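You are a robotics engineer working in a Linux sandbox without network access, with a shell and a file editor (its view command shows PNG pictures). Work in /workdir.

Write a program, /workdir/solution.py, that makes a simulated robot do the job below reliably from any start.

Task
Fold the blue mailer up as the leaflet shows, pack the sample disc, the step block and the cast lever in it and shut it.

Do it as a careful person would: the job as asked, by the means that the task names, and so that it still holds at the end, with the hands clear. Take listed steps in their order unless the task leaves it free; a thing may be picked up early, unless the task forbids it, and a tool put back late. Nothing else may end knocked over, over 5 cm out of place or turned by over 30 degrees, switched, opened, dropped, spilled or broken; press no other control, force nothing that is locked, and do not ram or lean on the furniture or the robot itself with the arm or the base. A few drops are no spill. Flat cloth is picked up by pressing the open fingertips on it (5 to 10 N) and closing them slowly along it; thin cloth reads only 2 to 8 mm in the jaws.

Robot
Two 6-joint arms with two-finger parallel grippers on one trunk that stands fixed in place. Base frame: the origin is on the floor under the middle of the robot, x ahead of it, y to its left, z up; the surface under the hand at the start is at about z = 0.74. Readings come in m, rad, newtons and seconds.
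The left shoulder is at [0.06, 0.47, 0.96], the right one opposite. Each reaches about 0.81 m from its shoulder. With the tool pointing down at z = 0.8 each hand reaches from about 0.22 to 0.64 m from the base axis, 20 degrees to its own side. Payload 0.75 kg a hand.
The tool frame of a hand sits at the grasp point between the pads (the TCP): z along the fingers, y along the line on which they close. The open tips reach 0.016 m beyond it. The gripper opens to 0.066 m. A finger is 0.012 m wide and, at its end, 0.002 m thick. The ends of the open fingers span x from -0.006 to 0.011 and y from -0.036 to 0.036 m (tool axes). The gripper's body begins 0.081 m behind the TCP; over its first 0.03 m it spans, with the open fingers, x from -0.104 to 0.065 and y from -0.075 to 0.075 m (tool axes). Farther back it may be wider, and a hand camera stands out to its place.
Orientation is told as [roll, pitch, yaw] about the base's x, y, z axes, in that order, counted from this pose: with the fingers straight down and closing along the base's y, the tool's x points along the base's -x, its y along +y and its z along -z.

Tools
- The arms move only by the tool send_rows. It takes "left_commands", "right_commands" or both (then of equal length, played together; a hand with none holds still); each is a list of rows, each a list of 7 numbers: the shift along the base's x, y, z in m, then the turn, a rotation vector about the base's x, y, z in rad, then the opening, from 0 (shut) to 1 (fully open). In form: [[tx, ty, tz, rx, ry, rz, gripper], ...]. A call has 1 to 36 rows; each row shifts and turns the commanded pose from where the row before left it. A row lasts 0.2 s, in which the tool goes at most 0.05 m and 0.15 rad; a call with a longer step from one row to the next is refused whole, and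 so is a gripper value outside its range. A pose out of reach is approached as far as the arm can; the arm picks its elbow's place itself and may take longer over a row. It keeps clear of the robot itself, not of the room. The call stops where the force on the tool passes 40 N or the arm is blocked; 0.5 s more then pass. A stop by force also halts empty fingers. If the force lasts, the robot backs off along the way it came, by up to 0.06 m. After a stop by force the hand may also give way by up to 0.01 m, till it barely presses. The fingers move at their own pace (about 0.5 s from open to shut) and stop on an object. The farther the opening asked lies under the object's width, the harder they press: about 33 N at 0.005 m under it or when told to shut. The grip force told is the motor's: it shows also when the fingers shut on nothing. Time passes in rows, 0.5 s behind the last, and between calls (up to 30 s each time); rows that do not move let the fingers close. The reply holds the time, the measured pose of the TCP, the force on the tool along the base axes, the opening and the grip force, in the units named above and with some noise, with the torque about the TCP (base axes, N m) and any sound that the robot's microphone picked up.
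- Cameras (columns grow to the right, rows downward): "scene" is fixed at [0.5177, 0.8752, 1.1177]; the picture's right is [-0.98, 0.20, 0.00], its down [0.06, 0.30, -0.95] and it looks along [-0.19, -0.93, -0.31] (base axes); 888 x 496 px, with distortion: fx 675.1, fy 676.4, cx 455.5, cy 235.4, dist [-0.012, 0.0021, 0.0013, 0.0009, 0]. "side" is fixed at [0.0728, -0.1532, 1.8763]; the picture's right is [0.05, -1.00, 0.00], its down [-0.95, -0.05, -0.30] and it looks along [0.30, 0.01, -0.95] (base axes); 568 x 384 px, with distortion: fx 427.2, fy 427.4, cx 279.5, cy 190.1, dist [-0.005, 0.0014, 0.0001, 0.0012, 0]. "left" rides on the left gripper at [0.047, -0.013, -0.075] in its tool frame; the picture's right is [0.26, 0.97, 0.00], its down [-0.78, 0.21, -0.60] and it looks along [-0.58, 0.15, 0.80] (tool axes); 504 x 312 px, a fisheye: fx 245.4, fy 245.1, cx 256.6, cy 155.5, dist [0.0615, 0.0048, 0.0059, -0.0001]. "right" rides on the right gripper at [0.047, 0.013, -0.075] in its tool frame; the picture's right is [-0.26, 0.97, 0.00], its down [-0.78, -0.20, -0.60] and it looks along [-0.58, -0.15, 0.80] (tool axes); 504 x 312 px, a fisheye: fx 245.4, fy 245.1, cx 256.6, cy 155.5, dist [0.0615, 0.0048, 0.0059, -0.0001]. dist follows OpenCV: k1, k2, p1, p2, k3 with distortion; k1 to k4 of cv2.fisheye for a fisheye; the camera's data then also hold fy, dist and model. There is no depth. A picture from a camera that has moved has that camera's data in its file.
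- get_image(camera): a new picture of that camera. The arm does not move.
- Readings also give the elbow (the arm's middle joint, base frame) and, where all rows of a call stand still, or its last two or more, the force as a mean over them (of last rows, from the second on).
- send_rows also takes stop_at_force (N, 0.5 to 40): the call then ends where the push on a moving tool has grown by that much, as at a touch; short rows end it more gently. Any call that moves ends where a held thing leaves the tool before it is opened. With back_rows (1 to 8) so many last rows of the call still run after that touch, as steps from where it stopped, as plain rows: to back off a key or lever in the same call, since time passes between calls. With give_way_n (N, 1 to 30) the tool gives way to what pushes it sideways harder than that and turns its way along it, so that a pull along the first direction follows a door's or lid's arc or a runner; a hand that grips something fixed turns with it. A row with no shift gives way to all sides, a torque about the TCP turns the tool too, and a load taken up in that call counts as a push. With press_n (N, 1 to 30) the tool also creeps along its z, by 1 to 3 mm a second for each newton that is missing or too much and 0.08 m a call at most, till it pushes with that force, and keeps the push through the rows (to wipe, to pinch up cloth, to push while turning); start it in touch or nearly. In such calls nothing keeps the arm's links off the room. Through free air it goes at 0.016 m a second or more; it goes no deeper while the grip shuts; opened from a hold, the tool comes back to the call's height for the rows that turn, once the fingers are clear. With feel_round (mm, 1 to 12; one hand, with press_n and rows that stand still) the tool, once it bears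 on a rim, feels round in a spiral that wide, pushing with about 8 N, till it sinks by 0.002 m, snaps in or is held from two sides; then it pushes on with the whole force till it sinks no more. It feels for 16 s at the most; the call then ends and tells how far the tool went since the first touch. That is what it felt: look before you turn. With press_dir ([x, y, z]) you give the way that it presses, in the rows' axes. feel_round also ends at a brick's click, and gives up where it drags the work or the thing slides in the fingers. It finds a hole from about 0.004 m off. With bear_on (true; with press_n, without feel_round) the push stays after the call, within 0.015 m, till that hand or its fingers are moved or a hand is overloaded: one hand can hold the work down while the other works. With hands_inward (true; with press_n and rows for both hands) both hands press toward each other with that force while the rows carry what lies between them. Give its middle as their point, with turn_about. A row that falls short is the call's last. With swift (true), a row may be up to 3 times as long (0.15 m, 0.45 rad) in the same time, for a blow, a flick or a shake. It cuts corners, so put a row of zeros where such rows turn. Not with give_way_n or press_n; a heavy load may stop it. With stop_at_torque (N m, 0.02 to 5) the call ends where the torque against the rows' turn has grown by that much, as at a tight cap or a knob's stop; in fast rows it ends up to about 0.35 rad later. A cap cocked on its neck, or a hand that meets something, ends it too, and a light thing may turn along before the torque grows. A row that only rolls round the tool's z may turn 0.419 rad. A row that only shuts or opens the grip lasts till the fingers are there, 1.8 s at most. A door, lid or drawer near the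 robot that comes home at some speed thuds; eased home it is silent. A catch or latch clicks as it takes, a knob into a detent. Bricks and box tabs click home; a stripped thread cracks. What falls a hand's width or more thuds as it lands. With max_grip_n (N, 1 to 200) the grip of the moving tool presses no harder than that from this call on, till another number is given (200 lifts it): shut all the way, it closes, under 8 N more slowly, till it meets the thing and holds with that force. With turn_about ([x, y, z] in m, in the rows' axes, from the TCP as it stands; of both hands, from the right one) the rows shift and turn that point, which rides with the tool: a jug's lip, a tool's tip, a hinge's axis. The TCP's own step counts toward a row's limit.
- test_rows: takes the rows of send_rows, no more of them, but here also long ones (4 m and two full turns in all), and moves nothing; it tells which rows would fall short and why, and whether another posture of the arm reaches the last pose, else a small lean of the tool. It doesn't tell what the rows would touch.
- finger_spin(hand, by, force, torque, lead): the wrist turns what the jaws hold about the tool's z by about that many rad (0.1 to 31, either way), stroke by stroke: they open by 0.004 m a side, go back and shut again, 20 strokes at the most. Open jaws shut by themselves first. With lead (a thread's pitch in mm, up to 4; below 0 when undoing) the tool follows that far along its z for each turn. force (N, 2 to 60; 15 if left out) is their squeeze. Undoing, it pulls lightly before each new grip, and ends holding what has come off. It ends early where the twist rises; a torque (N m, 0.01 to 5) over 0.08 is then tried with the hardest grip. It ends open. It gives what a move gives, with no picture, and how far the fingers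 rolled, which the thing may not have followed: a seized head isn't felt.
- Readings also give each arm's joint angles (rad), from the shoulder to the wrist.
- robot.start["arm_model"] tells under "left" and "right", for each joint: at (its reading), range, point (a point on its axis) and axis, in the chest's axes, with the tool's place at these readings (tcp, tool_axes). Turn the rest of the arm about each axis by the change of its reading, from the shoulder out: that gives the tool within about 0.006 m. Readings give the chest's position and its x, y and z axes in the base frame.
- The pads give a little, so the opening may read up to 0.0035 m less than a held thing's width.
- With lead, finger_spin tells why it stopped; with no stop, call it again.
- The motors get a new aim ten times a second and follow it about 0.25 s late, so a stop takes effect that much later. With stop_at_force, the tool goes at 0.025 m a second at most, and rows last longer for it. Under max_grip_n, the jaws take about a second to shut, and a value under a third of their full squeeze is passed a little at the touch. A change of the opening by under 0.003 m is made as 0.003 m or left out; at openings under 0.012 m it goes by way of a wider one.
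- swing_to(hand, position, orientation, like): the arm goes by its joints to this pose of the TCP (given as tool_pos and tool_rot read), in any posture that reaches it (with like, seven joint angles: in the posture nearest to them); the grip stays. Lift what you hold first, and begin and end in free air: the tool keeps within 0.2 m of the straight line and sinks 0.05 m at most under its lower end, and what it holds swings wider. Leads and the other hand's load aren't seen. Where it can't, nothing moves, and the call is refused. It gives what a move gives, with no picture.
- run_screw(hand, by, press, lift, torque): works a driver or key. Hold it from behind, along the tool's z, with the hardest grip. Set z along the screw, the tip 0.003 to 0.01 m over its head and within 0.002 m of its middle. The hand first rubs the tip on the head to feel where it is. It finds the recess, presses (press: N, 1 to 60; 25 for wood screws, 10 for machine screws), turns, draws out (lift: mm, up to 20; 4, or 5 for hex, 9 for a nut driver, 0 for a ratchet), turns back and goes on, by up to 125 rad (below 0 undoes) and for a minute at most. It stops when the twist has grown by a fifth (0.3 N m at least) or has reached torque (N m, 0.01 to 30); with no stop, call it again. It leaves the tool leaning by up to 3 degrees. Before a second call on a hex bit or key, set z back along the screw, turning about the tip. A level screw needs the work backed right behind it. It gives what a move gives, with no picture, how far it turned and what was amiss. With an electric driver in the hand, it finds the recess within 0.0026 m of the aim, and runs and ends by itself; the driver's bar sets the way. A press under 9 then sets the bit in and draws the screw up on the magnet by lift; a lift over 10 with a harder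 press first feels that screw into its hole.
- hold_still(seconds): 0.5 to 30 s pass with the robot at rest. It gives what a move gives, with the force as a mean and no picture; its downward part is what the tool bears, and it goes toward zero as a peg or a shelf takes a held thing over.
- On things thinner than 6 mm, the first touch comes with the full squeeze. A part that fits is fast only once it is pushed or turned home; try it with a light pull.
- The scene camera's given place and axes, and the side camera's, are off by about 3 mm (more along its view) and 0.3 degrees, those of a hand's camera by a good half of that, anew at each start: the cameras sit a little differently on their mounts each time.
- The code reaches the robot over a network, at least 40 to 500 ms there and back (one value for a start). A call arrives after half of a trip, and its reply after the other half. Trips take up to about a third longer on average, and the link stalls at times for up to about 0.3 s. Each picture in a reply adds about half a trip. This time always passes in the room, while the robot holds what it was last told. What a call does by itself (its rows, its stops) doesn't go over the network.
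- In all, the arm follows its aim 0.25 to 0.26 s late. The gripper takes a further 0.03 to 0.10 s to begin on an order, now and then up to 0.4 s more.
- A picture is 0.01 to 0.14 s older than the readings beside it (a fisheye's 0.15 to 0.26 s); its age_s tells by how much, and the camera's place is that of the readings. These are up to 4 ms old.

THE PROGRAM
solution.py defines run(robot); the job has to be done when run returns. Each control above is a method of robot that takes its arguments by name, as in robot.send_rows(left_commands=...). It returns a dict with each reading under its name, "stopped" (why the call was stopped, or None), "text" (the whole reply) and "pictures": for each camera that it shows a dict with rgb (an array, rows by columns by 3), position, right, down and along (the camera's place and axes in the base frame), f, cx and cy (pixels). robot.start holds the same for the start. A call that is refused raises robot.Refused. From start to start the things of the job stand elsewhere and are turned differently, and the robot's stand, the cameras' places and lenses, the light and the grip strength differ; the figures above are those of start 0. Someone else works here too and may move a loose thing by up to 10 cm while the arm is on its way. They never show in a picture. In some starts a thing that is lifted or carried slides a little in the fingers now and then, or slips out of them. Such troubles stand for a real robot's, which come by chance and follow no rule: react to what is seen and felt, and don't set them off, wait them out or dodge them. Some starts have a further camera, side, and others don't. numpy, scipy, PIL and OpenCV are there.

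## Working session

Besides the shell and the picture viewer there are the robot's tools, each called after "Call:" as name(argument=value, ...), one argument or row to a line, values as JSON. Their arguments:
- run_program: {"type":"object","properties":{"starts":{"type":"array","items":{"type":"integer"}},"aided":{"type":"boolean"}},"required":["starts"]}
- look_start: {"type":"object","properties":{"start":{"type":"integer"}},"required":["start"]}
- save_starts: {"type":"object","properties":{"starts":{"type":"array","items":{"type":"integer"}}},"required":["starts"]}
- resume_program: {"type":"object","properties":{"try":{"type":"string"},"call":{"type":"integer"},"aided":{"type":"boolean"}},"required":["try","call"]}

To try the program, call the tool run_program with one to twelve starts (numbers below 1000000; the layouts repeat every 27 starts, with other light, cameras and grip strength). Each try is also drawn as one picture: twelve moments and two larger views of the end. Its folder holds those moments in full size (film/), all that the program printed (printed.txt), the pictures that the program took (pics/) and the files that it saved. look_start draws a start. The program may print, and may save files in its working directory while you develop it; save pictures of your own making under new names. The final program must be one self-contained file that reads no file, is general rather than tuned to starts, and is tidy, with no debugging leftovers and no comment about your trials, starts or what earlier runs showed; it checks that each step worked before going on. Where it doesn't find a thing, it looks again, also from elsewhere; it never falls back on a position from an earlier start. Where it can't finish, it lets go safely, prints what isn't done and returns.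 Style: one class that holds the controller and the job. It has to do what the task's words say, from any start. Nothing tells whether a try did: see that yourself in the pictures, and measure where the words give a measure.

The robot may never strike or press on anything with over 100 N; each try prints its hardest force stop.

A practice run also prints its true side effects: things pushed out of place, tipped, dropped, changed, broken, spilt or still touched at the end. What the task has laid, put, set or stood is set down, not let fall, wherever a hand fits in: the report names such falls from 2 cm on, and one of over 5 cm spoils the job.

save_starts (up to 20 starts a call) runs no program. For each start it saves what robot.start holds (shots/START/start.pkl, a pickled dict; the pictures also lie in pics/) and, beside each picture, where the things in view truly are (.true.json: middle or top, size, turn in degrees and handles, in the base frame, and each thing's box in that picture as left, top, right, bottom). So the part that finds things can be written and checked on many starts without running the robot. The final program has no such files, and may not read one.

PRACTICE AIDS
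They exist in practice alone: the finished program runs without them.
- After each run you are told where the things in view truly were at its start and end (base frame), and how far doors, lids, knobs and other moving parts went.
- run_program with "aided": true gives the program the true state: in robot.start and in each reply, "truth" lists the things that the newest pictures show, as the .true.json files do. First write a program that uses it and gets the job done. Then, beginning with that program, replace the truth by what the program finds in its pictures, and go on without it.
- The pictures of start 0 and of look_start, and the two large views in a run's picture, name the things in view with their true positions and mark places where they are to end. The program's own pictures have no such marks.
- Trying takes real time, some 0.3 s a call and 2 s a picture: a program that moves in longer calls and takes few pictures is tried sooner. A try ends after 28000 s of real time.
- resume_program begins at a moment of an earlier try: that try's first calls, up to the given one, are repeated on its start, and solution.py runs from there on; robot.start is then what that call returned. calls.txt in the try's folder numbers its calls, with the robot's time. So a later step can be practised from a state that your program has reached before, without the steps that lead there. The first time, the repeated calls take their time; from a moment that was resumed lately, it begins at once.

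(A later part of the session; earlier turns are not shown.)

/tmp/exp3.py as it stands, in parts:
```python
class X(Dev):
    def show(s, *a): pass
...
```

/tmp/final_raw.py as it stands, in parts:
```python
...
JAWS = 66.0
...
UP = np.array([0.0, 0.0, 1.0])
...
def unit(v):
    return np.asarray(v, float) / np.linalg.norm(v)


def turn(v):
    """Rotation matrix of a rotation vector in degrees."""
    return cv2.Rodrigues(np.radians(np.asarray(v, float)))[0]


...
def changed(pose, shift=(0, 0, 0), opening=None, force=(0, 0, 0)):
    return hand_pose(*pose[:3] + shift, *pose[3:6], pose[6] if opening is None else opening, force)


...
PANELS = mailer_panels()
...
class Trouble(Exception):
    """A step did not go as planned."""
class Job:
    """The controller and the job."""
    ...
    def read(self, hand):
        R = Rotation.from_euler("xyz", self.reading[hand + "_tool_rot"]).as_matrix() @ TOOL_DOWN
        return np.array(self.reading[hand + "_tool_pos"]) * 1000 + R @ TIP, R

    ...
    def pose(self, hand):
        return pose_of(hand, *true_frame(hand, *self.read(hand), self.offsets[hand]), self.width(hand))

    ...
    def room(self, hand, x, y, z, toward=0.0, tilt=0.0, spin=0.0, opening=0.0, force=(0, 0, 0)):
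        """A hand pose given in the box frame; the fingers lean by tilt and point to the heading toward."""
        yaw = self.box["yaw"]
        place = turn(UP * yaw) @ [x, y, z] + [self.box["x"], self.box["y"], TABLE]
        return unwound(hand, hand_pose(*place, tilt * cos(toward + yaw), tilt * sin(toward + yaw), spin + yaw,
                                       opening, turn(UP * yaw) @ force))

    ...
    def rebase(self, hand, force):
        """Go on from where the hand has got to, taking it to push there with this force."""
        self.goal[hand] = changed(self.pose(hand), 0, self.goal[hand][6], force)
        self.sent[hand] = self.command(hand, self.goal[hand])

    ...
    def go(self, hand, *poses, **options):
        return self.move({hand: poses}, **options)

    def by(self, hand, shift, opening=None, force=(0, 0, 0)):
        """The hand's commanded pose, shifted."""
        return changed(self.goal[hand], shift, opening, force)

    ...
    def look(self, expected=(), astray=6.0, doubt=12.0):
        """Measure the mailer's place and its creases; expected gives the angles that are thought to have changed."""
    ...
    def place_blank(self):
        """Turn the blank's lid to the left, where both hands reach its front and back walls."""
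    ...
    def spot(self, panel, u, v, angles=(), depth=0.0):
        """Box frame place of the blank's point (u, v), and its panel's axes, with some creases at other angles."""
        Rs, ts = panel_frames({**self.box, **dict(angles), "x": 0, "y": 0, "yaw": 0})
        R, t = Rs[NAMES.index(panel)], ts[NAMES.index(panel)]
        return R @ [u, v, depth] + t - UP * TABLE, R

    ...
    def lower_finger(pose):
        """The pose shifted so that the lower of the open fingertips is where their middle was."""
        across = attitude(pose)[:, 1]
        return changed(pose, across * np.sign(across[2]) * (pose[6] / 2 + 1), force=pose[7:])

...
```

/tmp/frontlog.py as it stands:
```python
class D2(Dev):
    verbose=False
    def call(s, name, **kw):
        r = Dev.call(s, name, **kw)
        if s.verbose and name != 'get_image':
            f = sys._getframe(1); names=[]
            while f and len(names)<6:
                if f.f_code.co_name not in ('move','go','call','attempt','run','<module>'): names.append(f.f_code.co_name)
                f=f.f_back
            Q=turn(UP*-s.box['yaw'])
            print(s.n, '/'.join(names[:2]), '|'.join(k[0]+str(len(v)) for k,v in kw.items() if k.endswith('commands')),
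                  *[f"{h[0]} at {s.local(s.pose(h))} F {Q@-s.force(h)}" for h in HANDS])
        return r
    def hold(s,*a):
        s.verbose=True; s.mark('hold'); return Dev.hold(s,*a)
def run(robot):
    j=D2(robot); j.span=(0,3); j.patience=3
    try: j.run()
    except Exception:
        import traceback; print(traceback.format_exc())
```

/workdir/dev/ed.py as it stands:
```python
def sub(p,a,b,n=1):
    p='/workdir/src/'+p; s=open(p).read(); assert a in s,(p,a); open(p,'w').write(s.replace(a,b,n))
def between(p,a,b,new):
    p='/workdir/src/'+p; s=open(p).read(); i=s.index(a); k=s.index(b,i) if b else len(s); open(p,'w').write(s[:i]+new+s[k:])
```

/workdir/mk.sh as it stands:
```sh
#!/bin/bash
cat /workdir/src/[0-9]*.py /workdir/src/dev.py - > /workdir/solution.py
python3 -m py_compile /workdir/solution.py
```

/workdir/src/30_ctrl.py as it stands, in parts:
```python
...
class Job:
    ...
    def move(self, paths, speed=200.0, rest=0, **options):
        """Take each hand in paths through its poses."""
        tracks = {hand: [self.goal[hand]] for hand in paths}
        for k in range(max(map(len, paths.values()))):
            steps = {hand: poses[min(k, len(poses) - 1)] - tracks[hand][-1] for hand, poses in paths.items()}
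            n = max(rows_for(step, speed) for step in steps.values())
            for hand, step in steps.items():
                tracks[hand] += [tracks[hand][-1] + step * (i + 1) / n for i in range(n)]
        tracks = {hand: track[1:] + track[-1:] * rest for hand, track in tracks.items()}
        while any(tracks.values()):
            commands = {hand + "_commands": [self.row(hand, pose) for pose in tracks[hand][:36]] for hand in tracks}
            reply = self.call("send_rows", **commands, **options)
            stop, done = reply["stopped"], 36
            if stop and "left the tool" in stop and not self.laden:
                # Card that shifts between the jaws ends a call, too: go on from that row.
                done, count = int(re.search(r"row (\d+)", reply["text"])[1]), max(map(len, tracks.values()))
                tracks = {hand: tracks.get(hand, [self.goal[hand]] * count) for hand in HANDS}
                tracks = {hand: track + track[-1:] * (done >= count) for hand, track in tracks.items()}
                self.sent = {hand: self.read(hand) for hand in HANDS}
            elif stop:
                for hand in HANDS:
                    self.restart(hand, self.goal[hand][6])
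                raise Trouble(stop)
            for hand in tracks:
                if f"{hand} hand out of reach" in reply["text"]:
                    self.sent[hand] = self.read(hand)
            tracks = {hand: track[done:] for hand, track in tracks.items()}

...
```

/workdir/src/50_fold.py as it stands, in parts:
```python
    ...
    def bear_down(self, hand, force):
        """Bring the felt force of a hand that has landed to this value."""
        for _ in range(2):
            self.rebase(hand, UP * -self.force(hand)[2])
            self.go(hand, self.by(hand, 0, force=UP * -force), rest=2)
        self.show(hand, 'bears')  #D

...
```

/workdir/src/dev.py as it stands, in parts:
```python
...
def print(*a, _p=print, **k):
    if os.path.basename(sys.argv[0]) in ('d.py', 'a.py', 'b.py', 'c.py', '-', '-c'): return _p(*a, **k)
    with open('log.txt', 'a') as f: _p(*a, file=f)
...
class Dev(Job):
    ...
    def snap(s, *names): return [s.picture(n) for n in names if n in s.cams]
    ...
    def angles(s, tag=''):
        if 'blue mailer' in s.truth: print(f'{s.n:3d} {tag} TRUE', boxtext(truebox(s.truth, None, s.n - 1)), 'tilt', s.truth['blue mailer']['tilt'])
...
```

Call:
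resume_program(
  try="126_start4022",
  call=162,
  aided=true,
)

```text
start 4022: the program ran to its end; ended at 291 s after 29 calls; force stops 0; side effects: labbox is still touched; picture: runs/127_start4022/film.png
truly, at the start (base frame, m): blue mailer middle [0.271, 0.004, 0.741], turned -118.0 degrees; sample disc middle [0.327, 0.5, 0.748], turned 8.0 degrees; blue mailer inside top [0.275, 0.002, 0.743], turned -118.0 degrees; step block middle [0.286, 0.349, 0.748], turned 108.0 degrees; cast lever middle [0.459, -0.256, 0.748], turned -167.0 degrees; blue mailer back wall middle [0.356, -0.041, 0.741], turned to -0.0 degrees (shut 90.0, open 0.0); blue mailer lid middle [0.44, -0.085, 0.741], turned to -0.0 degrees (shut 90.0, open 0.0); blue mailer right back ear middle [0.298, -0.148, 0.741], turned to 0.0 degrees (shut 90.0, open 0.0); blue mailer right lid wing middle [0.387, -0.185, 0.741], turned to 0.0 degrees (shut 90.0, open 0.0); blue mailer left back ear middle [0.412, 0.069, 0.741], turned to 0.0 degrees (shut 90.0, open 0.0); blue mailer right outer wall middle [0.209, -0.113, 0.741], turned to 0.0 degrees (shut 90.0, open 0.0); blue mailer left lid wing middle [0.493, 0.015, 0.741], turned to 0.0 degrees (shut 90.0, open 0.0); blue mailer left outer wall middle [0.333, 0.122, 0.741], turned to 0.0 degrees (shut 90.0, open 0.0); blue mailer right wall top middle [0.191, -0.147, 0.741], turned to 0.0 degrees (shut 90.0, open 0.0); blue mailer front wall middle [0.186, 0.049, 0.741], turned to 0.0 degrees (shut 90.0, open 0.0); blue mailer tuck flap middle [0.52, -0.127, 0.741], turned to -0.0 degrees (shut 90.0, open 0.0)
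truly, at the end (base frame, m): blue mailer middle [0.375, 0.05, 0.741], turned -8.0 degrees; sample disc middle [0.327, 0.5, 0.748], turned 8.0 degrees; blue mailer inside top [0.375, 0.054, 0.743], turned -8.0 degrees; step block middle [0.428, 0.436, 0.748], turned 178.0 degrees; cast lever middle [0.425, -0.442, 0.748], turned 178.0 degrees; blue mailer back wall middle [0.389, 0.145, 0.741], turned to 0.0 degrees (shut 90.0, open 0.0); blue mailer front wall middle [0.361, -0.045, 0.745], turned to 5.1 degrees (shut 90.0, open 0.0); blue mailer left front ear middle [0.24, -0.026, 0.745], turned to 0.2 degrees (shut 90.0, open 0.0); blue mailer left outer wall middle [0.243, 0.069, 0.742], turned to 0.1 degrees (shut 90.0, open 0.0); blue mailer left back ear middle [0.267, 0.162, 0.742], turned to 0.2 degrees (shut 90.0, open 0.0); blue mailer left wall top middle [0.206, 0.075, 0.742], turned to 0.2 degrees (shut 90.0, open 0.0); blue mailer right outer wall middle [0.506, 0.031, 0.742], turned to 0.1 degrees (shut 90.0, open 0.0); blue mailer right back ear middle [0.51, 0.126, 0.742], turned to 0.2 degrees (shut 90.0, open 0.0); blue mailer lid middle [0.403, 0.238, 0.741], turned to -0.0 degrees (shut 90.0, open 0.0); blue mailer left inner wall middle [0.169, 0.08, 0.742], turned to -0.0 degrees (shut 90.0, open 0.0); blue mailer left lid wing middle [0.291, 0.255, 0.742], turned to 0.1 degrees (shut 90.0, open 0.0)
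truly, parts that move: blue mailer back wall turns from 90 (shut) to 0 (open) degrees: -0 at the start, -0 to 0.1 on the way, 0 at the end; blue mailer lid turns from 90 (shut) to 0 (open) degrees: -0 at the start, -0.1 to -0 on the way, -0 at the end; blue mailer right back ear turns from 90 (shut) to 0 (open) degrees: 0 at the start, 0 to 0.2 on the way, 0.2 at the end; blue mailer right lid wing turns from 90 (shut) to 0 (open) degrees: 0 at the start, 0 to 0.2 on the way, 0.2 at the end; blue mailer left back ear turns from 90 (shut) to 0 (open) degrees: 0 at the start, 0 to 0.2 on the way, 0.2 at the end; blue mailer right outer wall turns from 90 (shut) to 0 (open) degrees: 0 at the start, 0 to 0.1 on the way, 0.1 at the end; blue mailer left lid wing turns from 90 (shut) to 0 (open) degrees: 0 at the start, 0 to 0.1 on the way, 0.1 at the end; blue mailer left outer wall turns from 90 (shut) to 0 (open) degrees: 0 at the start, 0 to 0.2 on the way, 0.1 at the end
```

```bash
cd /workdir && cat runs/127_start4022/log.txt | cut -c1-170; ls runs/127_start4022/*.png | head -30; python3 - <<'EOF'
import cv2,glob,numpy as np
fs=sorted(glob.glob('/workdir/runs/127_start4022/p*_right.png'))[:9]
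im=[cv2.imread(f) for f in fs]
cv2.imwrite('/tmp/sheet.png',np.vstack([np.hstack(im[i:i+3]) for i in (0,3,6)]))
EOF
```

```text
resumed; hands differ by [-0.1 -0.   0. ] [ 0.  -0.1 -0.1]
165  TRUE (372,47,82.0)  tilt 0
166  r at [-100.2   47.    21.2] err [ 0.5  0.6 -0.1] F [ 7.7 -0.4 -1.5] w 65.9
166  l at [22.4 28.8  1.9] err [ 1.4 -0.6 -0.1] F [ -3.4  -2.9 -16.9] w 0.0
167  TRUE (372,47,82.0)  tilt 0
168  r at [-97.7  45.6  23. ] err [ 2.  -0.8  1.8] F [12.6 -0.8  0.2] w 65.9
168  l at [24.3 27.5  1.8] err [ 3.3 -1.8 -0.1] F [ -6.8  -4.2 -17.9] w 0.0
169  TRUE (374,49,82.0)  tilt 0
170  r at [-97.   45.4  23.9] err [ 2.5 -1.  -0. ] F [12.  -1.3  2. ] w 65.9
170  l at [24.5 27.3  1.8] err [ 3.5 -2.  -0.1] F [ -6.8  -3.8 -18.6] w 0.0
171  TRUE (374,49,82.0)  tilt 0
172  r at [-96.7  45.5  27.2] err [ 2.3 -0.9 -0.6] F [10.5  0.1  3.6] w 65.9
172  l at [24.7 27.3  1.8] err [ 3.7 -2.1 -0.1] F [ -6.8  -3.  -18.7] w 0.0
173  TRUE (374,50,82.0) front=4 tilt 0
174  r at [-95.8  45.   30.8] err [ 2.3 -1.4 -1.5] F [12.2 -0.2  3.1] w 65.9
174  l at [24.8 27.1  1.8] err [ 3.9 -2.3 -0.1] F [ -6.7  -5.1 -19.1] w 0.0
175  TRUE (374,50,82.0) front=7 tilt 0
176  r at [-94.7  45.2  36. ] err [ 2.2 -1.2 -1.2] F [12.3 -0.8  3.5] w 65.9
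176  l at [24.8 26.5  1.7] err [ 3.8 -2.8 -0.2] F [ -7.3  -4.7 -18.6] w 0.0
177  TRUE (374,50,82.0) front=12 tilt 0
178  r at [-93.1  44.7  40.2] err [ 1.8 -1.7 -2.3] F [9.8 0.7 3.2] w 65.9
178  l at [24.9 26.4  1.7] err [ 3.9 -2.9 -0.2] F [ -6.7  -4.4 -19.2] w 0.0
179  TRUE (375,50,82.0) front=16 tilt 0
180  r at [-91.6  44.9  43.4] err [ 0.7 -1.5 -4.5] F [10.2  1.   2.9] w 65.9
180  l at [25.  26.5  1.7] err [ 4.  -2.9 -0.2] F [ -5.9  -3.3 -18.4] w 0.0
181  TRUE (375,50,82.0) front=19 tilt 0
182  r at [-89.1  44.5  48.5] err [ 0.1 -1.9 -4.6] F [12.7  0.1  1. ] w 65.9
182  l at [25.  26.4  1.7] err [ 4.  -3.  -0.2] F [ -6.2  -5.  -18.9] w 0.0
183  TRUE (375,50,82.0) front=24 tilt 0
184  r at [-70.4  56.6  63.1] err [14.8 10.2  4.7] F [0.6 0.1 1.1] w 65.9
184  l at [24.9 26.4  1.8] err [ 3.9 -2.9 -0.1] F [ -6.7  -4.1 -16.9] w 0.0
185  TRUE (375,50,82.0) front=5 tilt 0
186  r at [-66.9  56.7  67.3] err [13.6 10.3  3.9] F [ 1.  -0.7  1.2] w 65.9
186  l at [24.8 26.3  1.8] err [ 3.8 -3.  -0.1] F [ -5.4  -3.9 -18.2] w 0.0
187  TRUE (375,50,82.0) front=5 tilt 0
188  r at [-62.8  57.8  69.1] err [12.4 11.4  0.9] F [ 3.  -1.  -1.3] w 65.9
188  l at [24.8 26.3  1.8] err [ 3.8 -3.  -0.1] F [ -4.6  -3.5 -16.7] w 0.0
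189  TRUE (375,50,82.0) front=5 tilt 0
190  r at [-59.2  57.9  70.8] err [10.  11.5 -1.6] F [ 3.2 -1.1 -0.4] w 65.9
190  l at [24.8 26.3  1.8] err [ 3.8 -3.  -0.1] F [ -4.6  -3.4 -17.1] w 0.0
191  TRUE (375,50,82.0) front=5 tilt 0
runs/127_start4022/film.png
runs/127_start4022/p163_scene.png
runs/127_start4022/p164_right.png
runs/127_start4022/p165_left.png
runs/127_start4022/p167_right.png
runs/127_start4022/p169_right.png
runs/127_start4022/p171_right.png
runs/127_start4022/p173_right.png
runs/127_start4022/p175_right.png
runs/127_start4022/p177_right.png
runs/127_start4022/p179_right.png
runs/127_start4022/p181_right.png
runs/127_start4022/p183_right.png
runs/127_start4022/p185_right.png
runs/127_start4022/p187_right.png
runs/127_start4022/p189_right.png
runs/127_start4022/p191_right.png
```

View /tmp/sheet.png

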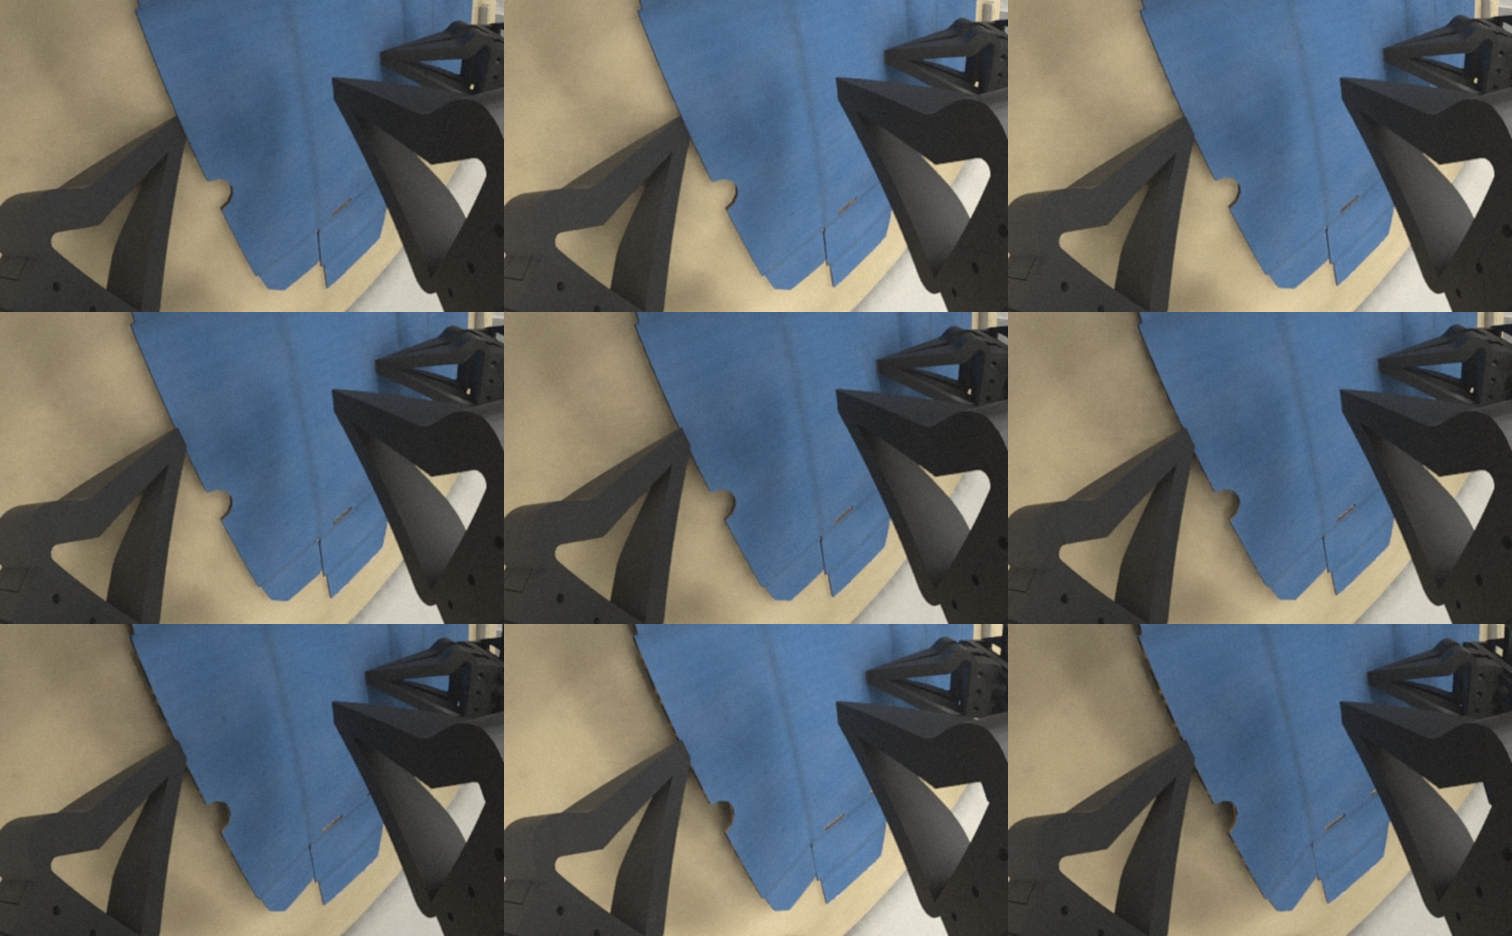

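```bash
cd /workdir && cat > /tmp/e1.py <<'EOF'
def run(robot):
    self=j=Dev(robot,("126_start4022",162))
    crease, inward = self.spot("front", -61.5, 25)[0], turn(UP * self.box["yaw"])[:, 0]
    def at(share, beyond=0.0, thrust=0.0):
        point = self.spot("front", -130.7 - beyond, 25, {"front": 54 * share})[0]
        along = unit(crease - point)
        lift = (thrust > 0) * min(1.0, 0.3 + 3 * share) * 300 / np.linalg.norm(crease - point)
        force = thrust * along + lift * np.cross(along, PANELS["front"].axis)
        return self.lower_finger(self.room("right", *point, 0, 35 - 8 * share, -90, JAWS, force))
    old=Job.call
    def call(s,name,**k):
        r=old(s,name,**k)
        if name=='send_rows': print(r['text'])
        return r
    Job.call=call
    try:
        self.rebase("right", -self.force("right"))
        slip = self.goal["right"][:3] - at(0)[:3]
        arc = [at(share, -1, 10) for share in np.linspace(0, 1, 12) ** 1.3]
        arc = [changed(pose, slip, force=pose[7:]) for pose in arc]
        self.go("right", self.by("right", 0, force=10 * inward - 5 * UP), *arc, speed=100)
        j.show('right'); j.show('left'); j.snap('right'); j.angles()
    except Exception:
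        import traceback; print(traceback.format_exc()[-200:]); j.snap('scene','right','left'); j.angles()
EOF
./mk.sh < /tmp/e1.py
```

```text
(no output)
```

Call:
resume_program(
  try="126_start4022",
  call=162,
  aided=true,
)

```text
start 4022: the program ran to its end; ended at 275 s after 2 calls; force stops 0; side effects: labbox is still touched; labbox front is still touched; picture: runs/128_start4022/film.png
truly, at the start (base frame, m): blue mailer middle [0.271, 0.004, 0.741], turned -118.0 degrees; sample disc middle [0.327, 0.5, 0.748], turned 8.0 degrees; blue mailer inside top [0.275, 0.002, 0.743], turned -118.0 degrees; step block middle [0.286, 0.349, 0.748], turned 108.0 degrees; cast lever middle [0.459, -0.256, 0.748], turned -167.0 degrees; blue mailer back wall middle [0.356, -0.041, 0.741], turned to -0.0 degrees (shut 90.0, open 0.0); blue mailer lid middle [0.44, -0.085, 0.741], turned to -0.0 degrees (shut 90.0, open 0.0); blue mailer right back ear middle [0.298, -0.148, 0.741], turned to 0.0 degrees (shut 90.0, open 0.0); blue mailer right lid wing middle [0.387, -0.185, 0.741], turned to 0.0 degrees (shut 90.0, open 0.0); blue mailer left back ear middle [0.412, 0.069, 0.741], turned to 0.0 degrees (shut 90.0, open 0.0); blue mailer right outer wall middle [0.209, -0.113, 0.741], turned to 0.0 degrees (shut 90.0, open 0.0); blue mailer left lid wing middle [0.493, 0.015, 0.741], turned to 0.0 degrees (shut 90.0, open 0.0); blue mailer left outer wall middle [0.333, 0.122, 0.741], turned to 0.0 degrees (shut 90.0, open 0.0); blue mailer right wall top middle [0.191, -0.147, 0.741], turned to 0.0 degrees (shut 90.0, open 0.0); blue mailer front wall middle [0.186, 0.049, 0.741], turned to 0.0 degrees (shut 90.0, open 0.0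); blue mailer tuck flap middle [0.52, -0.127, 0.741], turned to -0.0 degrees (shut 90.0, open 0.0)
truly, at the end (base frame, m): blue mailer middle [0.375, 0.05, 0.741], turned -9.0 degrees; sample disc middle [0.327, 0.5, 0.748], turned 8.0 degrees; blue mailer inside top [0.376, 0.054, 0.743], turned -9.0 degrees; step block middle [0.428, 0.436, 0.748], turned 178.0 degrees; cast lever middle [0.425, -0.442, 0.748], turned 178.0 degrees; blue mailer front wall middle [0.363, -0.032, 0.768], turned to 49.9 degrees (shut 90.0, open 0.0); blue mailer back wall middle [0.389, 0.145, 0.741], turned to 0.0 degrees (shut 90.0, open 0.0); blue mailer left front ear middle [0.242, -0.014, 0.767], turned to 0.2 degrees (shut 90.0, open 0.0); blue mailer left outer wall middle [0.244, 0.07, 0.742], turned to 0.2 degrees (shut 90.0, open 0.0); blue mailer left back ear middle [0.268, 0.162, 0.742], turned to 0.2 degrees (shut 90.0, open 0.0); blue mailer left wall top middle [0.206, 0.075, 0.742], turned to 0.2 degrees (shut 90.0, open 0.0); blue mailer right outer wall middle [0.507, 0.03, 0.742], turned to 0.1 degrees (shut 90.0, open 0.0); blue mailer right back ear middle [0.51, 0.126, 0.742], turned to 0.2 degrees (shut 90.0, open 0.0); blue mailer lid middle [0.403, 0.239, 0.742], turned to 0.0 degrees (shut 90.0, open 0.0); blue mailer right front ear middle [0.484, -0.05, 0.767], turned to 0.2 degrees (shut 90.0, open 0.0); blue mailer left inner wall middle [0.169, 0.081, 0.742], turned to -0.0 degrees (shut 90.0, open 0.0)
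truly, parts that move: blue mailer back wall turns from 90 (shut) to 0 (open) degrees: -0 at the start, -0 to 0.1 on the way, 0 at the end; blue mailer lid turns from 90 (shut) to 0 (open) degrees: -0 at the start, -0.1 to -0 on the way, 0 at the end; blue mailer right back ear turns from 90 (shut) to 0 (open) degrees: 0 at the start, 0 to 0.2 on the way, 0.2 at the end; blue mailer right lid wing turns from 90 (shut) to 0 (open) degrees: 0 at the start, 0 to 0 on the way, 0 at the end; blue mailer left back ear turns from 90 (shut) to 0 (open) degrees: 0 at the start, 0 to 0.2 on the way, 0.2 at the end; blue mailer right outer wall turns from 90 (shut) to 0 (open) degrees: 0 at the start, 0 to 0.1 on the way, 0.1 at the end; blue mailer left lid wing turns from 90 (shut) to 0 (open) degrees: 0 at the start, 0 to 0.1 on the way, 0.1 at the end; blue mailer left outer wall turns from 90 (shut) to 0 (open) degrees: 0 at the start, 0 to 0.2 on the way, 0.2 at the end
```

```bash
cd /workdir && cat runs/128_start4022/log.txt | cut -c1-250 | grep -v "^truth"
```

```text
resumed; hands differ by [-0.1 -0.   0. ] [ 0.  -0.1 -0.1]
t: 274.2
left_tool_pos: [0.3565, 0.0815, 0.7586]
left_tool_rot: [-0.59, 0.019, -0.087]
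left_contact_force: [-2.1, 6.4, 17.2]
left_ft_torque: [-0.01, 0.14, -0.17]
left_width: 0.0
left_grip_force: 25.6
left_joint angles: [0.731, 0.66, 0.0, 1.817, 1.051, 0.552, -0.239]
left_elbow: [0.2319, 0.3159, 1.161]
right_tool_pos: [0.3285, -0.0304, 0.8252]
right_tool_rot: [0.461, 0.068, -0.146]
right_contact_force: [-4.4, -12.4, 8.3]
right_ft_torque: [-0.43, 0.05, -0.08]
right_width: 0.0659
right_grip_force: 0.2
right_joint angles: [0.918, 0.534, 0.0, 1.698, 0.508, 0.588, 0.698]
right_elbow: [0.1842, -0.3081, 1.1879]
right joints allow a turn about the tool's z of: [2.269, -3.665]
chest position: [-0.0004, -0.0001, 0.96]
chest axes: [[1.0, 0.0, 0.0004], [0.0, 1.0, 0.0001], [-0.0004, -0.0001, 1.0]]
163  r at [-68.9  43.9  71.5] err [ 0.2 -2.5 -0.9] F [12.8 -2.9 -8.3] w 65.9
163  l at [25.  25.9  1.8] err [ 4.  -3.4 -0.2] F [ -6.1  -2.8 -17.2] w 0.0
164  TRUE (375,50,81.0) front=50 tilt 0
```

```bash
cd /workdir && sed -i 's/np.linspace(0, 1, 12) \*\* 1.3/np.linspace(0, 1, 5)/; s/\*arc, speed=100/*arc, speed=200/; s/    Job.call=call//' /tmp/e1.py && ./mk.sh < /tmp/e1.py
```

```text
(no output)
```

Call:
resume_program(
  try="126_start4022",
  call=162,
  aided=true,
)

```text
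start 4022: the program ran to its end; ended at 273 s after 2 calls; force stops 0; side effects: labbox is still touched; picture: runs/129_start4022/film.png
truly, at the start (base frame, m): blue mailer middle [0.271, 0.004, 0.741], turned -118.0 degrees; sample disc middle [0.327, 0.5, 0.748], turned 8.0 degrees; blue mailer inside top [0.275, 0.002, 0.743], turned -118.0 degrees; step block middle [0.286, 0.349, 0.748], turned 108.0 degrees; cast lever middle [0.459, -0.256, 0.748], turned -167.0 degrees; blue mailer back wall middle [0.356, -0.041, 0.741], turned to -0.0 degrees (shut 90.0, open 0.0); blue mailer lid middle [0.44, -0.085, 0.741], turned to -0.0 degrees (shut 90.0, open 0.0); blue mailer right back ear middle [0.298, -0.148, 0.741], turned to 0.0 degrees (shut 90.0, open 0.0); blue mailer right lid wing middle [0.387, -0.185, 0.741], turned to 0.0 degrees (shut 90.0, open 0.0); blue mailer left back ear middle [0.412, 0.069, 0.741], turned to 0.0 degrees (shut 90.0, open 0.0); blue mailer right outer wall middle [0.209, -0.113, 0.741], turned to 0.0 degrees (shut 90.0, open 0.0); blue mailer left lid wing middle [0.493, 0.015, 0.741], turned to 0.0 degrees (shut 90.0, open 0.0); blue mailer left outer wall middle [0.333, 0.122, 0.741], turned to 0.0 degrees (shut 90.0, open 0.0); blue mailer right wall top middle [0.191, -0.147, 0.741], turned to 0.0 degrees (shut 90.0, open 0.0); blue mailer front wall middle [0.186, 0.049, 0.741], turned to 0.0 degrees (shut 90.0, open 0.0); blue mailer tuck flap middle [0.52, -0.127, 0.741], turned to -0.0 degrees (shut 90.0, open 0.0)
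truly, at the end (base frame, m): blue mailer middle [0.373, 0.048, 0.741], turned -8.0 degrees; sample disc middle [0.327, 0.5, 0.748], turned 8.0 degrees; blue mailer inside top [0.374, 0.052, 0.743], turned -8.0 degrees; step block middle [0.428, 0.436, 0.748], turned 178.0 degrees; cast lever middle [0.425, -0.442, 0.748], turned 178.0 degrees; blue mailer back wall middle [0.387, 0.143, 0.741], turned to 0.0 degrees (shut 90.0, open 0.0); blue mailer front wall middle [0.359, -0.047, 0.742], turned to 0.9 degrees (shut 90.0, open 0.0); blue mailer left front ear middle [0.238, -0.029, 0.742], turned to 0.2 degrees (shut 90.0, open 0.0); blue mailer left outer wall middle [0.241, 0.066, 0.742], turned to 0.1 degrees (shut 90.0, open 0.0); blue mailer left back ear middle [0.265, 0.159, 0.742], turned to 0.2 degrees (shut 90.0, open 0.0); blue mailer left wall top middle [0.204, 0.072, 0.742], turned to 0.2 degrees (shut 90.0, open 0.0); blue mailer right outer wall middle [0.505, 0.029, 0.742], turned to 0.0 degrees (shut 90.0, open 0.0); blue mailer right back ear middle [0.508, 0.124, 0.742], turned to 0.2 degrees (shut 90.0, open 0.0); blue mailer lid middle [0.4, 0.236, 0.742], turned to -0.0 degrees (shut 90.0, open 0.0); blue mailer left lid wing middle [0.288, 0.253, 0.742], turned to 0.1 degrees (shut 90.0, open 0.0); blue mailer left inner wall middle [0.167, 0.077, 0.742], turned to -0.0 degrees (shut 90.0, open 0.0)
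truly, parts that move: blue mailer back wall turns from 90 (shut) to 0 (open) degrees: -0 at the start, -0 to 0.1 on the way, 0 at the end; blue mailer lid turns from 90 (shut) to 0 (open) degrees: -0 at the start, -0.1 to -0 on the way, -0 at the end; blue mailer right back ear turns from 90 (shut) to 0 (open) degrees: 0 at the start, 0 to 0.2 on the way, 0.2 at the end; blue mailer right lid wing turns from 90 (shut) to 0 (open) degrees: 0 at the start, 0 to 0 on the way, 0 at the end; blue mailer left back ear turns from 90 (shut) to 0 (open) degrees: 0 at the start, 0 to 0.2 on the way, 0.2 at the end; blue mailer right outer wall turns from 90 (shut) to 0 (open) degrees: 0 at the start, 0 to 0.1 on the way, 0 at the end; blue mailer left lid wing turns from 90 (shut) to 0 (open) degrees: 0 at the start, 0 to 0.1 on the way, 0.1 at the end; blue mailer left outer wall turns from 90 (shut) to 0 (open) degrees: 0 at the start, 0 to 0.2 on the way, 0.1 at the end
```

```bash
cd /workdir && cat runs/129_start4022/log.txt | cut -c1-250 | grep -v "^truth"; for r in 4030 4031; do echo == $r; sed -n '/MARK hold/,$p' runs/126_start$r/log.txt | grep -E "bears|slid|lift|slip|TRUE|  l at" | cut -c1-190; done
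```

```text
resumed; hands differ by [-0.1 -0.   0. ] [ 0.  -0.1 -0.1]
163  r at [-59.3  59.4  72.1] err [ 9.9 13.  -0.3] F [ 2.2 -2.1 -1. ] w 65.9
163  l at [22.5 28.1  1.8] err [ 1.6 -1.2 -0.2] F [ -5.2  -3.8 -16.8] w 0.0
164  TRUE (373,48,82.0)  tilt 0
== 4030
154 bears l at [17.  28.7  2.5] err [-0.2 -0.1  0.1] F [ -3.4  -2.4 -13.3] w 0.0
159 bears l at [18.6 29.6  2.3] err [-0.1 -0.  -0. ] F [ -2.7  -2.8 -19.7] w 0.0
165 slid r at [-104.1   31.5   19.1] err [-4.  -7.3 -0.3] F [ 9.9  6.8 -6. ] w 66.0
   slip [-1.2  6.5 -1.8]
166 lift r at [-62.9  39.7  72. ] err [9.6 8.2 1.8] F [ 2.2 -1.  -1. ] w 65.8
166  TRUE (379,36,83.0) front=16 tilt 0
166  l at [20.4 28.   2.2] err [ 1.7 -1.6 -0.1] F [ -3.7  -1.8 -19.1] w 0.0
180 set_wall/raise_front_wall  l at [18.4 29.5  2.2] F [ -3.6  -2.6 -18.7] r at [-15.6  27.9  19. ] F [  0.8   0.5 -10.6]
180  l at [18.4 29.5  2.2] err [ 1.4 -2.  -0.1] F [ -3.6  -2.6 -18.7] w 0.0
182 max TRUE (380,36,83.0) front=159 LFE=-72 RFE=-72 tilt 0
== 4031
158 bears l at [17.4 27.2  1.2] err [-0.5 -0.5  0.1] F [ -5.3  -4.1 -14.1] w 0.0
163 bears l at [18.4 28.   1.2] err [-0. -0.  0.] F [ -3.7  -2.1 -18.1] w 0.0
170 slid r at [-103.8   32.    22.4] err [-3.4 -8.2  0.4] F [11.2  6.2 -3.2] w 65.9
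   slip [-1.   7.   1.5]
171 lift r at [-66.1  41.7  72.4] err [ 6.1  9.8 -1.2] F [ 3.2 -1.6 -0.7] w 65.9
171  TRUE (368,34,82.0)  tilt 0
171  l at [18.8 27.8  1.2] err [ 0.4 -0.2  0. ] F [ -4.   -2.1 -18.3] w 0.0
180 bears l at [19.1 28.5  1.2] err [0. 0. 0.] F [ -1.9  -1.4 -20.3] w 0.0
187 slid r at [-102.9   34.    22.1] err [-1.4 -5.4  0.5] F [ 9.5  4.1 -3.8] w 65.9
   slip [-0.1  9.   1.2]
188 lift r at [-71.6  32.8  74.2] err [-0.3 -1.2  1. ] F [13.9 -1.4 -7.1] w 65.9
188  TRUE (368,35,82.0) front=53 tilt 0
188  l at [20.3 27.7  1. ] err [ 1.1 -0.9 -0.2] F [ -3.4  -2.6 -23.4] w 0.0
202 set_wall/raise_front_wall  l at [19.8 27.9  1. ] F [ -2.9  -2.8 -22. ] r at [-16.1  28.2  21.3] F [  5.2  -0.9 -14.9]
202  l at [19.8 27.9  1. ] err [ 1.  -1.1 -0.2] F [ -2.9  -2.8 -22. ] w 0.0
204 max TRUE (368,35,82.0) front=160 LFE=-76 RFE=-76 tilt 0
```

```bash
cd /workdir && grep -n "def raise_front_wall" -A36 src/50_fold.py
```

```text
139:    def raise_front_wall(self):
140-        """Pry the front wall off the table, get under it and fold it over, while the left hand presses the base."""
141-        def at(radius, angle):
142-            return self.on_wall("right", "front", radius, 30, angle)
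143-
144-        if self.box["front"] > 78:
145-            return
146-        if self.box["front"] < 11:
147-            self.place_blank()
148-        self.hold("left", 20, 30, 180, 33, -90)
149-        self.look({"front": self.box["front"]})
150-        for press in (18, 20, 16):
151-            if self.box["front"] < 11:
152-                self.bear_down("left", press)
153-                self.pry_front_wall()
154-        if self.box["front"] < 11:
155-            raise Trouble("the front wall could not be lifted")
156-        self.go("right", changed(at(105, 5), UP * 60), changed(at(100, 5), UP * 3))
157-        self.settle("right")
158-        self.go("right", at(90, 0), at(56, self.box["front"] - 12), speed=100)
159-        self.set_wall("right", "front", 30, 153)
160-        self.go("left", self.by("left", 0, force=UP * -10))
161-        self.release(*HANDS)
162-        self.look({"front": 95, "left front ear": -38, "right front ear": -38})
163-        if self.box["front"] < 78:
164-            raise Trouble("the front wall does not stand")
165-
166-    def pry_front_wall(self):
167-        """Crease the front wall up by the grip of one fingertip on its edge, while the left hand presses the base."""
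168-        crease, inward = self.spot("front", -61.5, 25)[0], turn(UP * self.box["yaw"])[:, 0]
169-
170-        def at(share, beyond=0.0, thrust=0.0):
171-            point = self.spot("front", -130.7 - beyond, 25, {"front": 54 * share})[0]
172-            along = unit(crease - point)
173-            lift = (thrust > 0) * min(1.0, 0.3 + 3 * share) * 300 / np.linalg.norm(crease - point)
174-            force = thrust * along + lift * np.cross(along, PANELS["front"].axis)
175-            return self.lower_finger(self.room("right", *point, 0, 35 - 8 * share, -90, JAWS, force))
```

```bash
cd /workdir && python3 - <<'EOF'
exec(open('/workdir/dev/ed.py').read())
between('50_fold.py','''        if self.box["front"] < 11:
            self.place_blank()
''','''        self.go("right", changed(at(105, 5), UP * 60)''','''        if self.box["front"] < 11:
            self.break_front_wall()
        self.hold("left", 20, 30, 180, 33, -90, 30)
        self.bear_down("left", 18)
        self.look({"front": self.box["front"]})
''')
sub('50_fold.py','''    def pry_front_wall(self):
        """Crease the front wall up by the grip of one fingertip on its edge, while the left hand presses the base."""
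''','''    def break_front_wall(self):
        """Crease the front wall while the left hand presses the base close to it, where it has the most leverage."""
        self.place_blank()
        self.hold("left", -8, 30, 180, 38, -90)
        self.look({"front": self.box["front"]})
        for press in (18, 20, 16):
            self.bear_down("left", press)
            self.pry_front_wall()
            if self.box["front"] >= 11:
                return self.go("left", self.by("left", UP * 15))
        raise Trouble("the front wall could not be lifted")

    def pry_front_wall(self):
        """Swing the front wall up by the grip of one fingertip on its edge."""
''')
EOF
grep -n "def raise_front_wall" -A24 src/50_fold.py; ./mk.sh < /tmp/frontlog.py
```

```text
139:    def raise_front_wall(self):
140-        """Pry the front wall off the table, get under it and fold it over, while the left hand presses the base."""
141-        def at(radius, angle):
142-            return self.on_wall("right", "front", radius, 30, angle)
143-
144-        if self.box["front"] > 78:
145-            return
146-        if self.box["front"] < 11:
147-            self.break_front_wall()
148-        self.hold("left", 20, 30, 180, 33, -90, 30)
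149-        self.bear_down("left", 18)
150-        self.look({"front": self.box["front"]})
151-        self.go("right", changed(at(105, 5), UP * 60), changed(at(100, 5), UP * 3))
152-        self.settle("right")
153-        self.go("right", at(90, 0), at(56, self.box["front"] - 12), speed=100)
154-        self.set_wall("right", "front", 30, 153)
155-        self.go("left", self.by("left", 0, force=UP * -10))
156-        self.release(*HANDS)
157-        self.look({"front": 95, "left front ear": -38, "right front ear": -38})
158-        if self.box["front"] < 78:
159-            raise Trouble("the front wall does not stand")
160-
161-    def break_front_wall(self):
162-        """Crease the front wall while the left hand presses the base close to it, where it has the most leverage."""
163-        self.place_blank()
```

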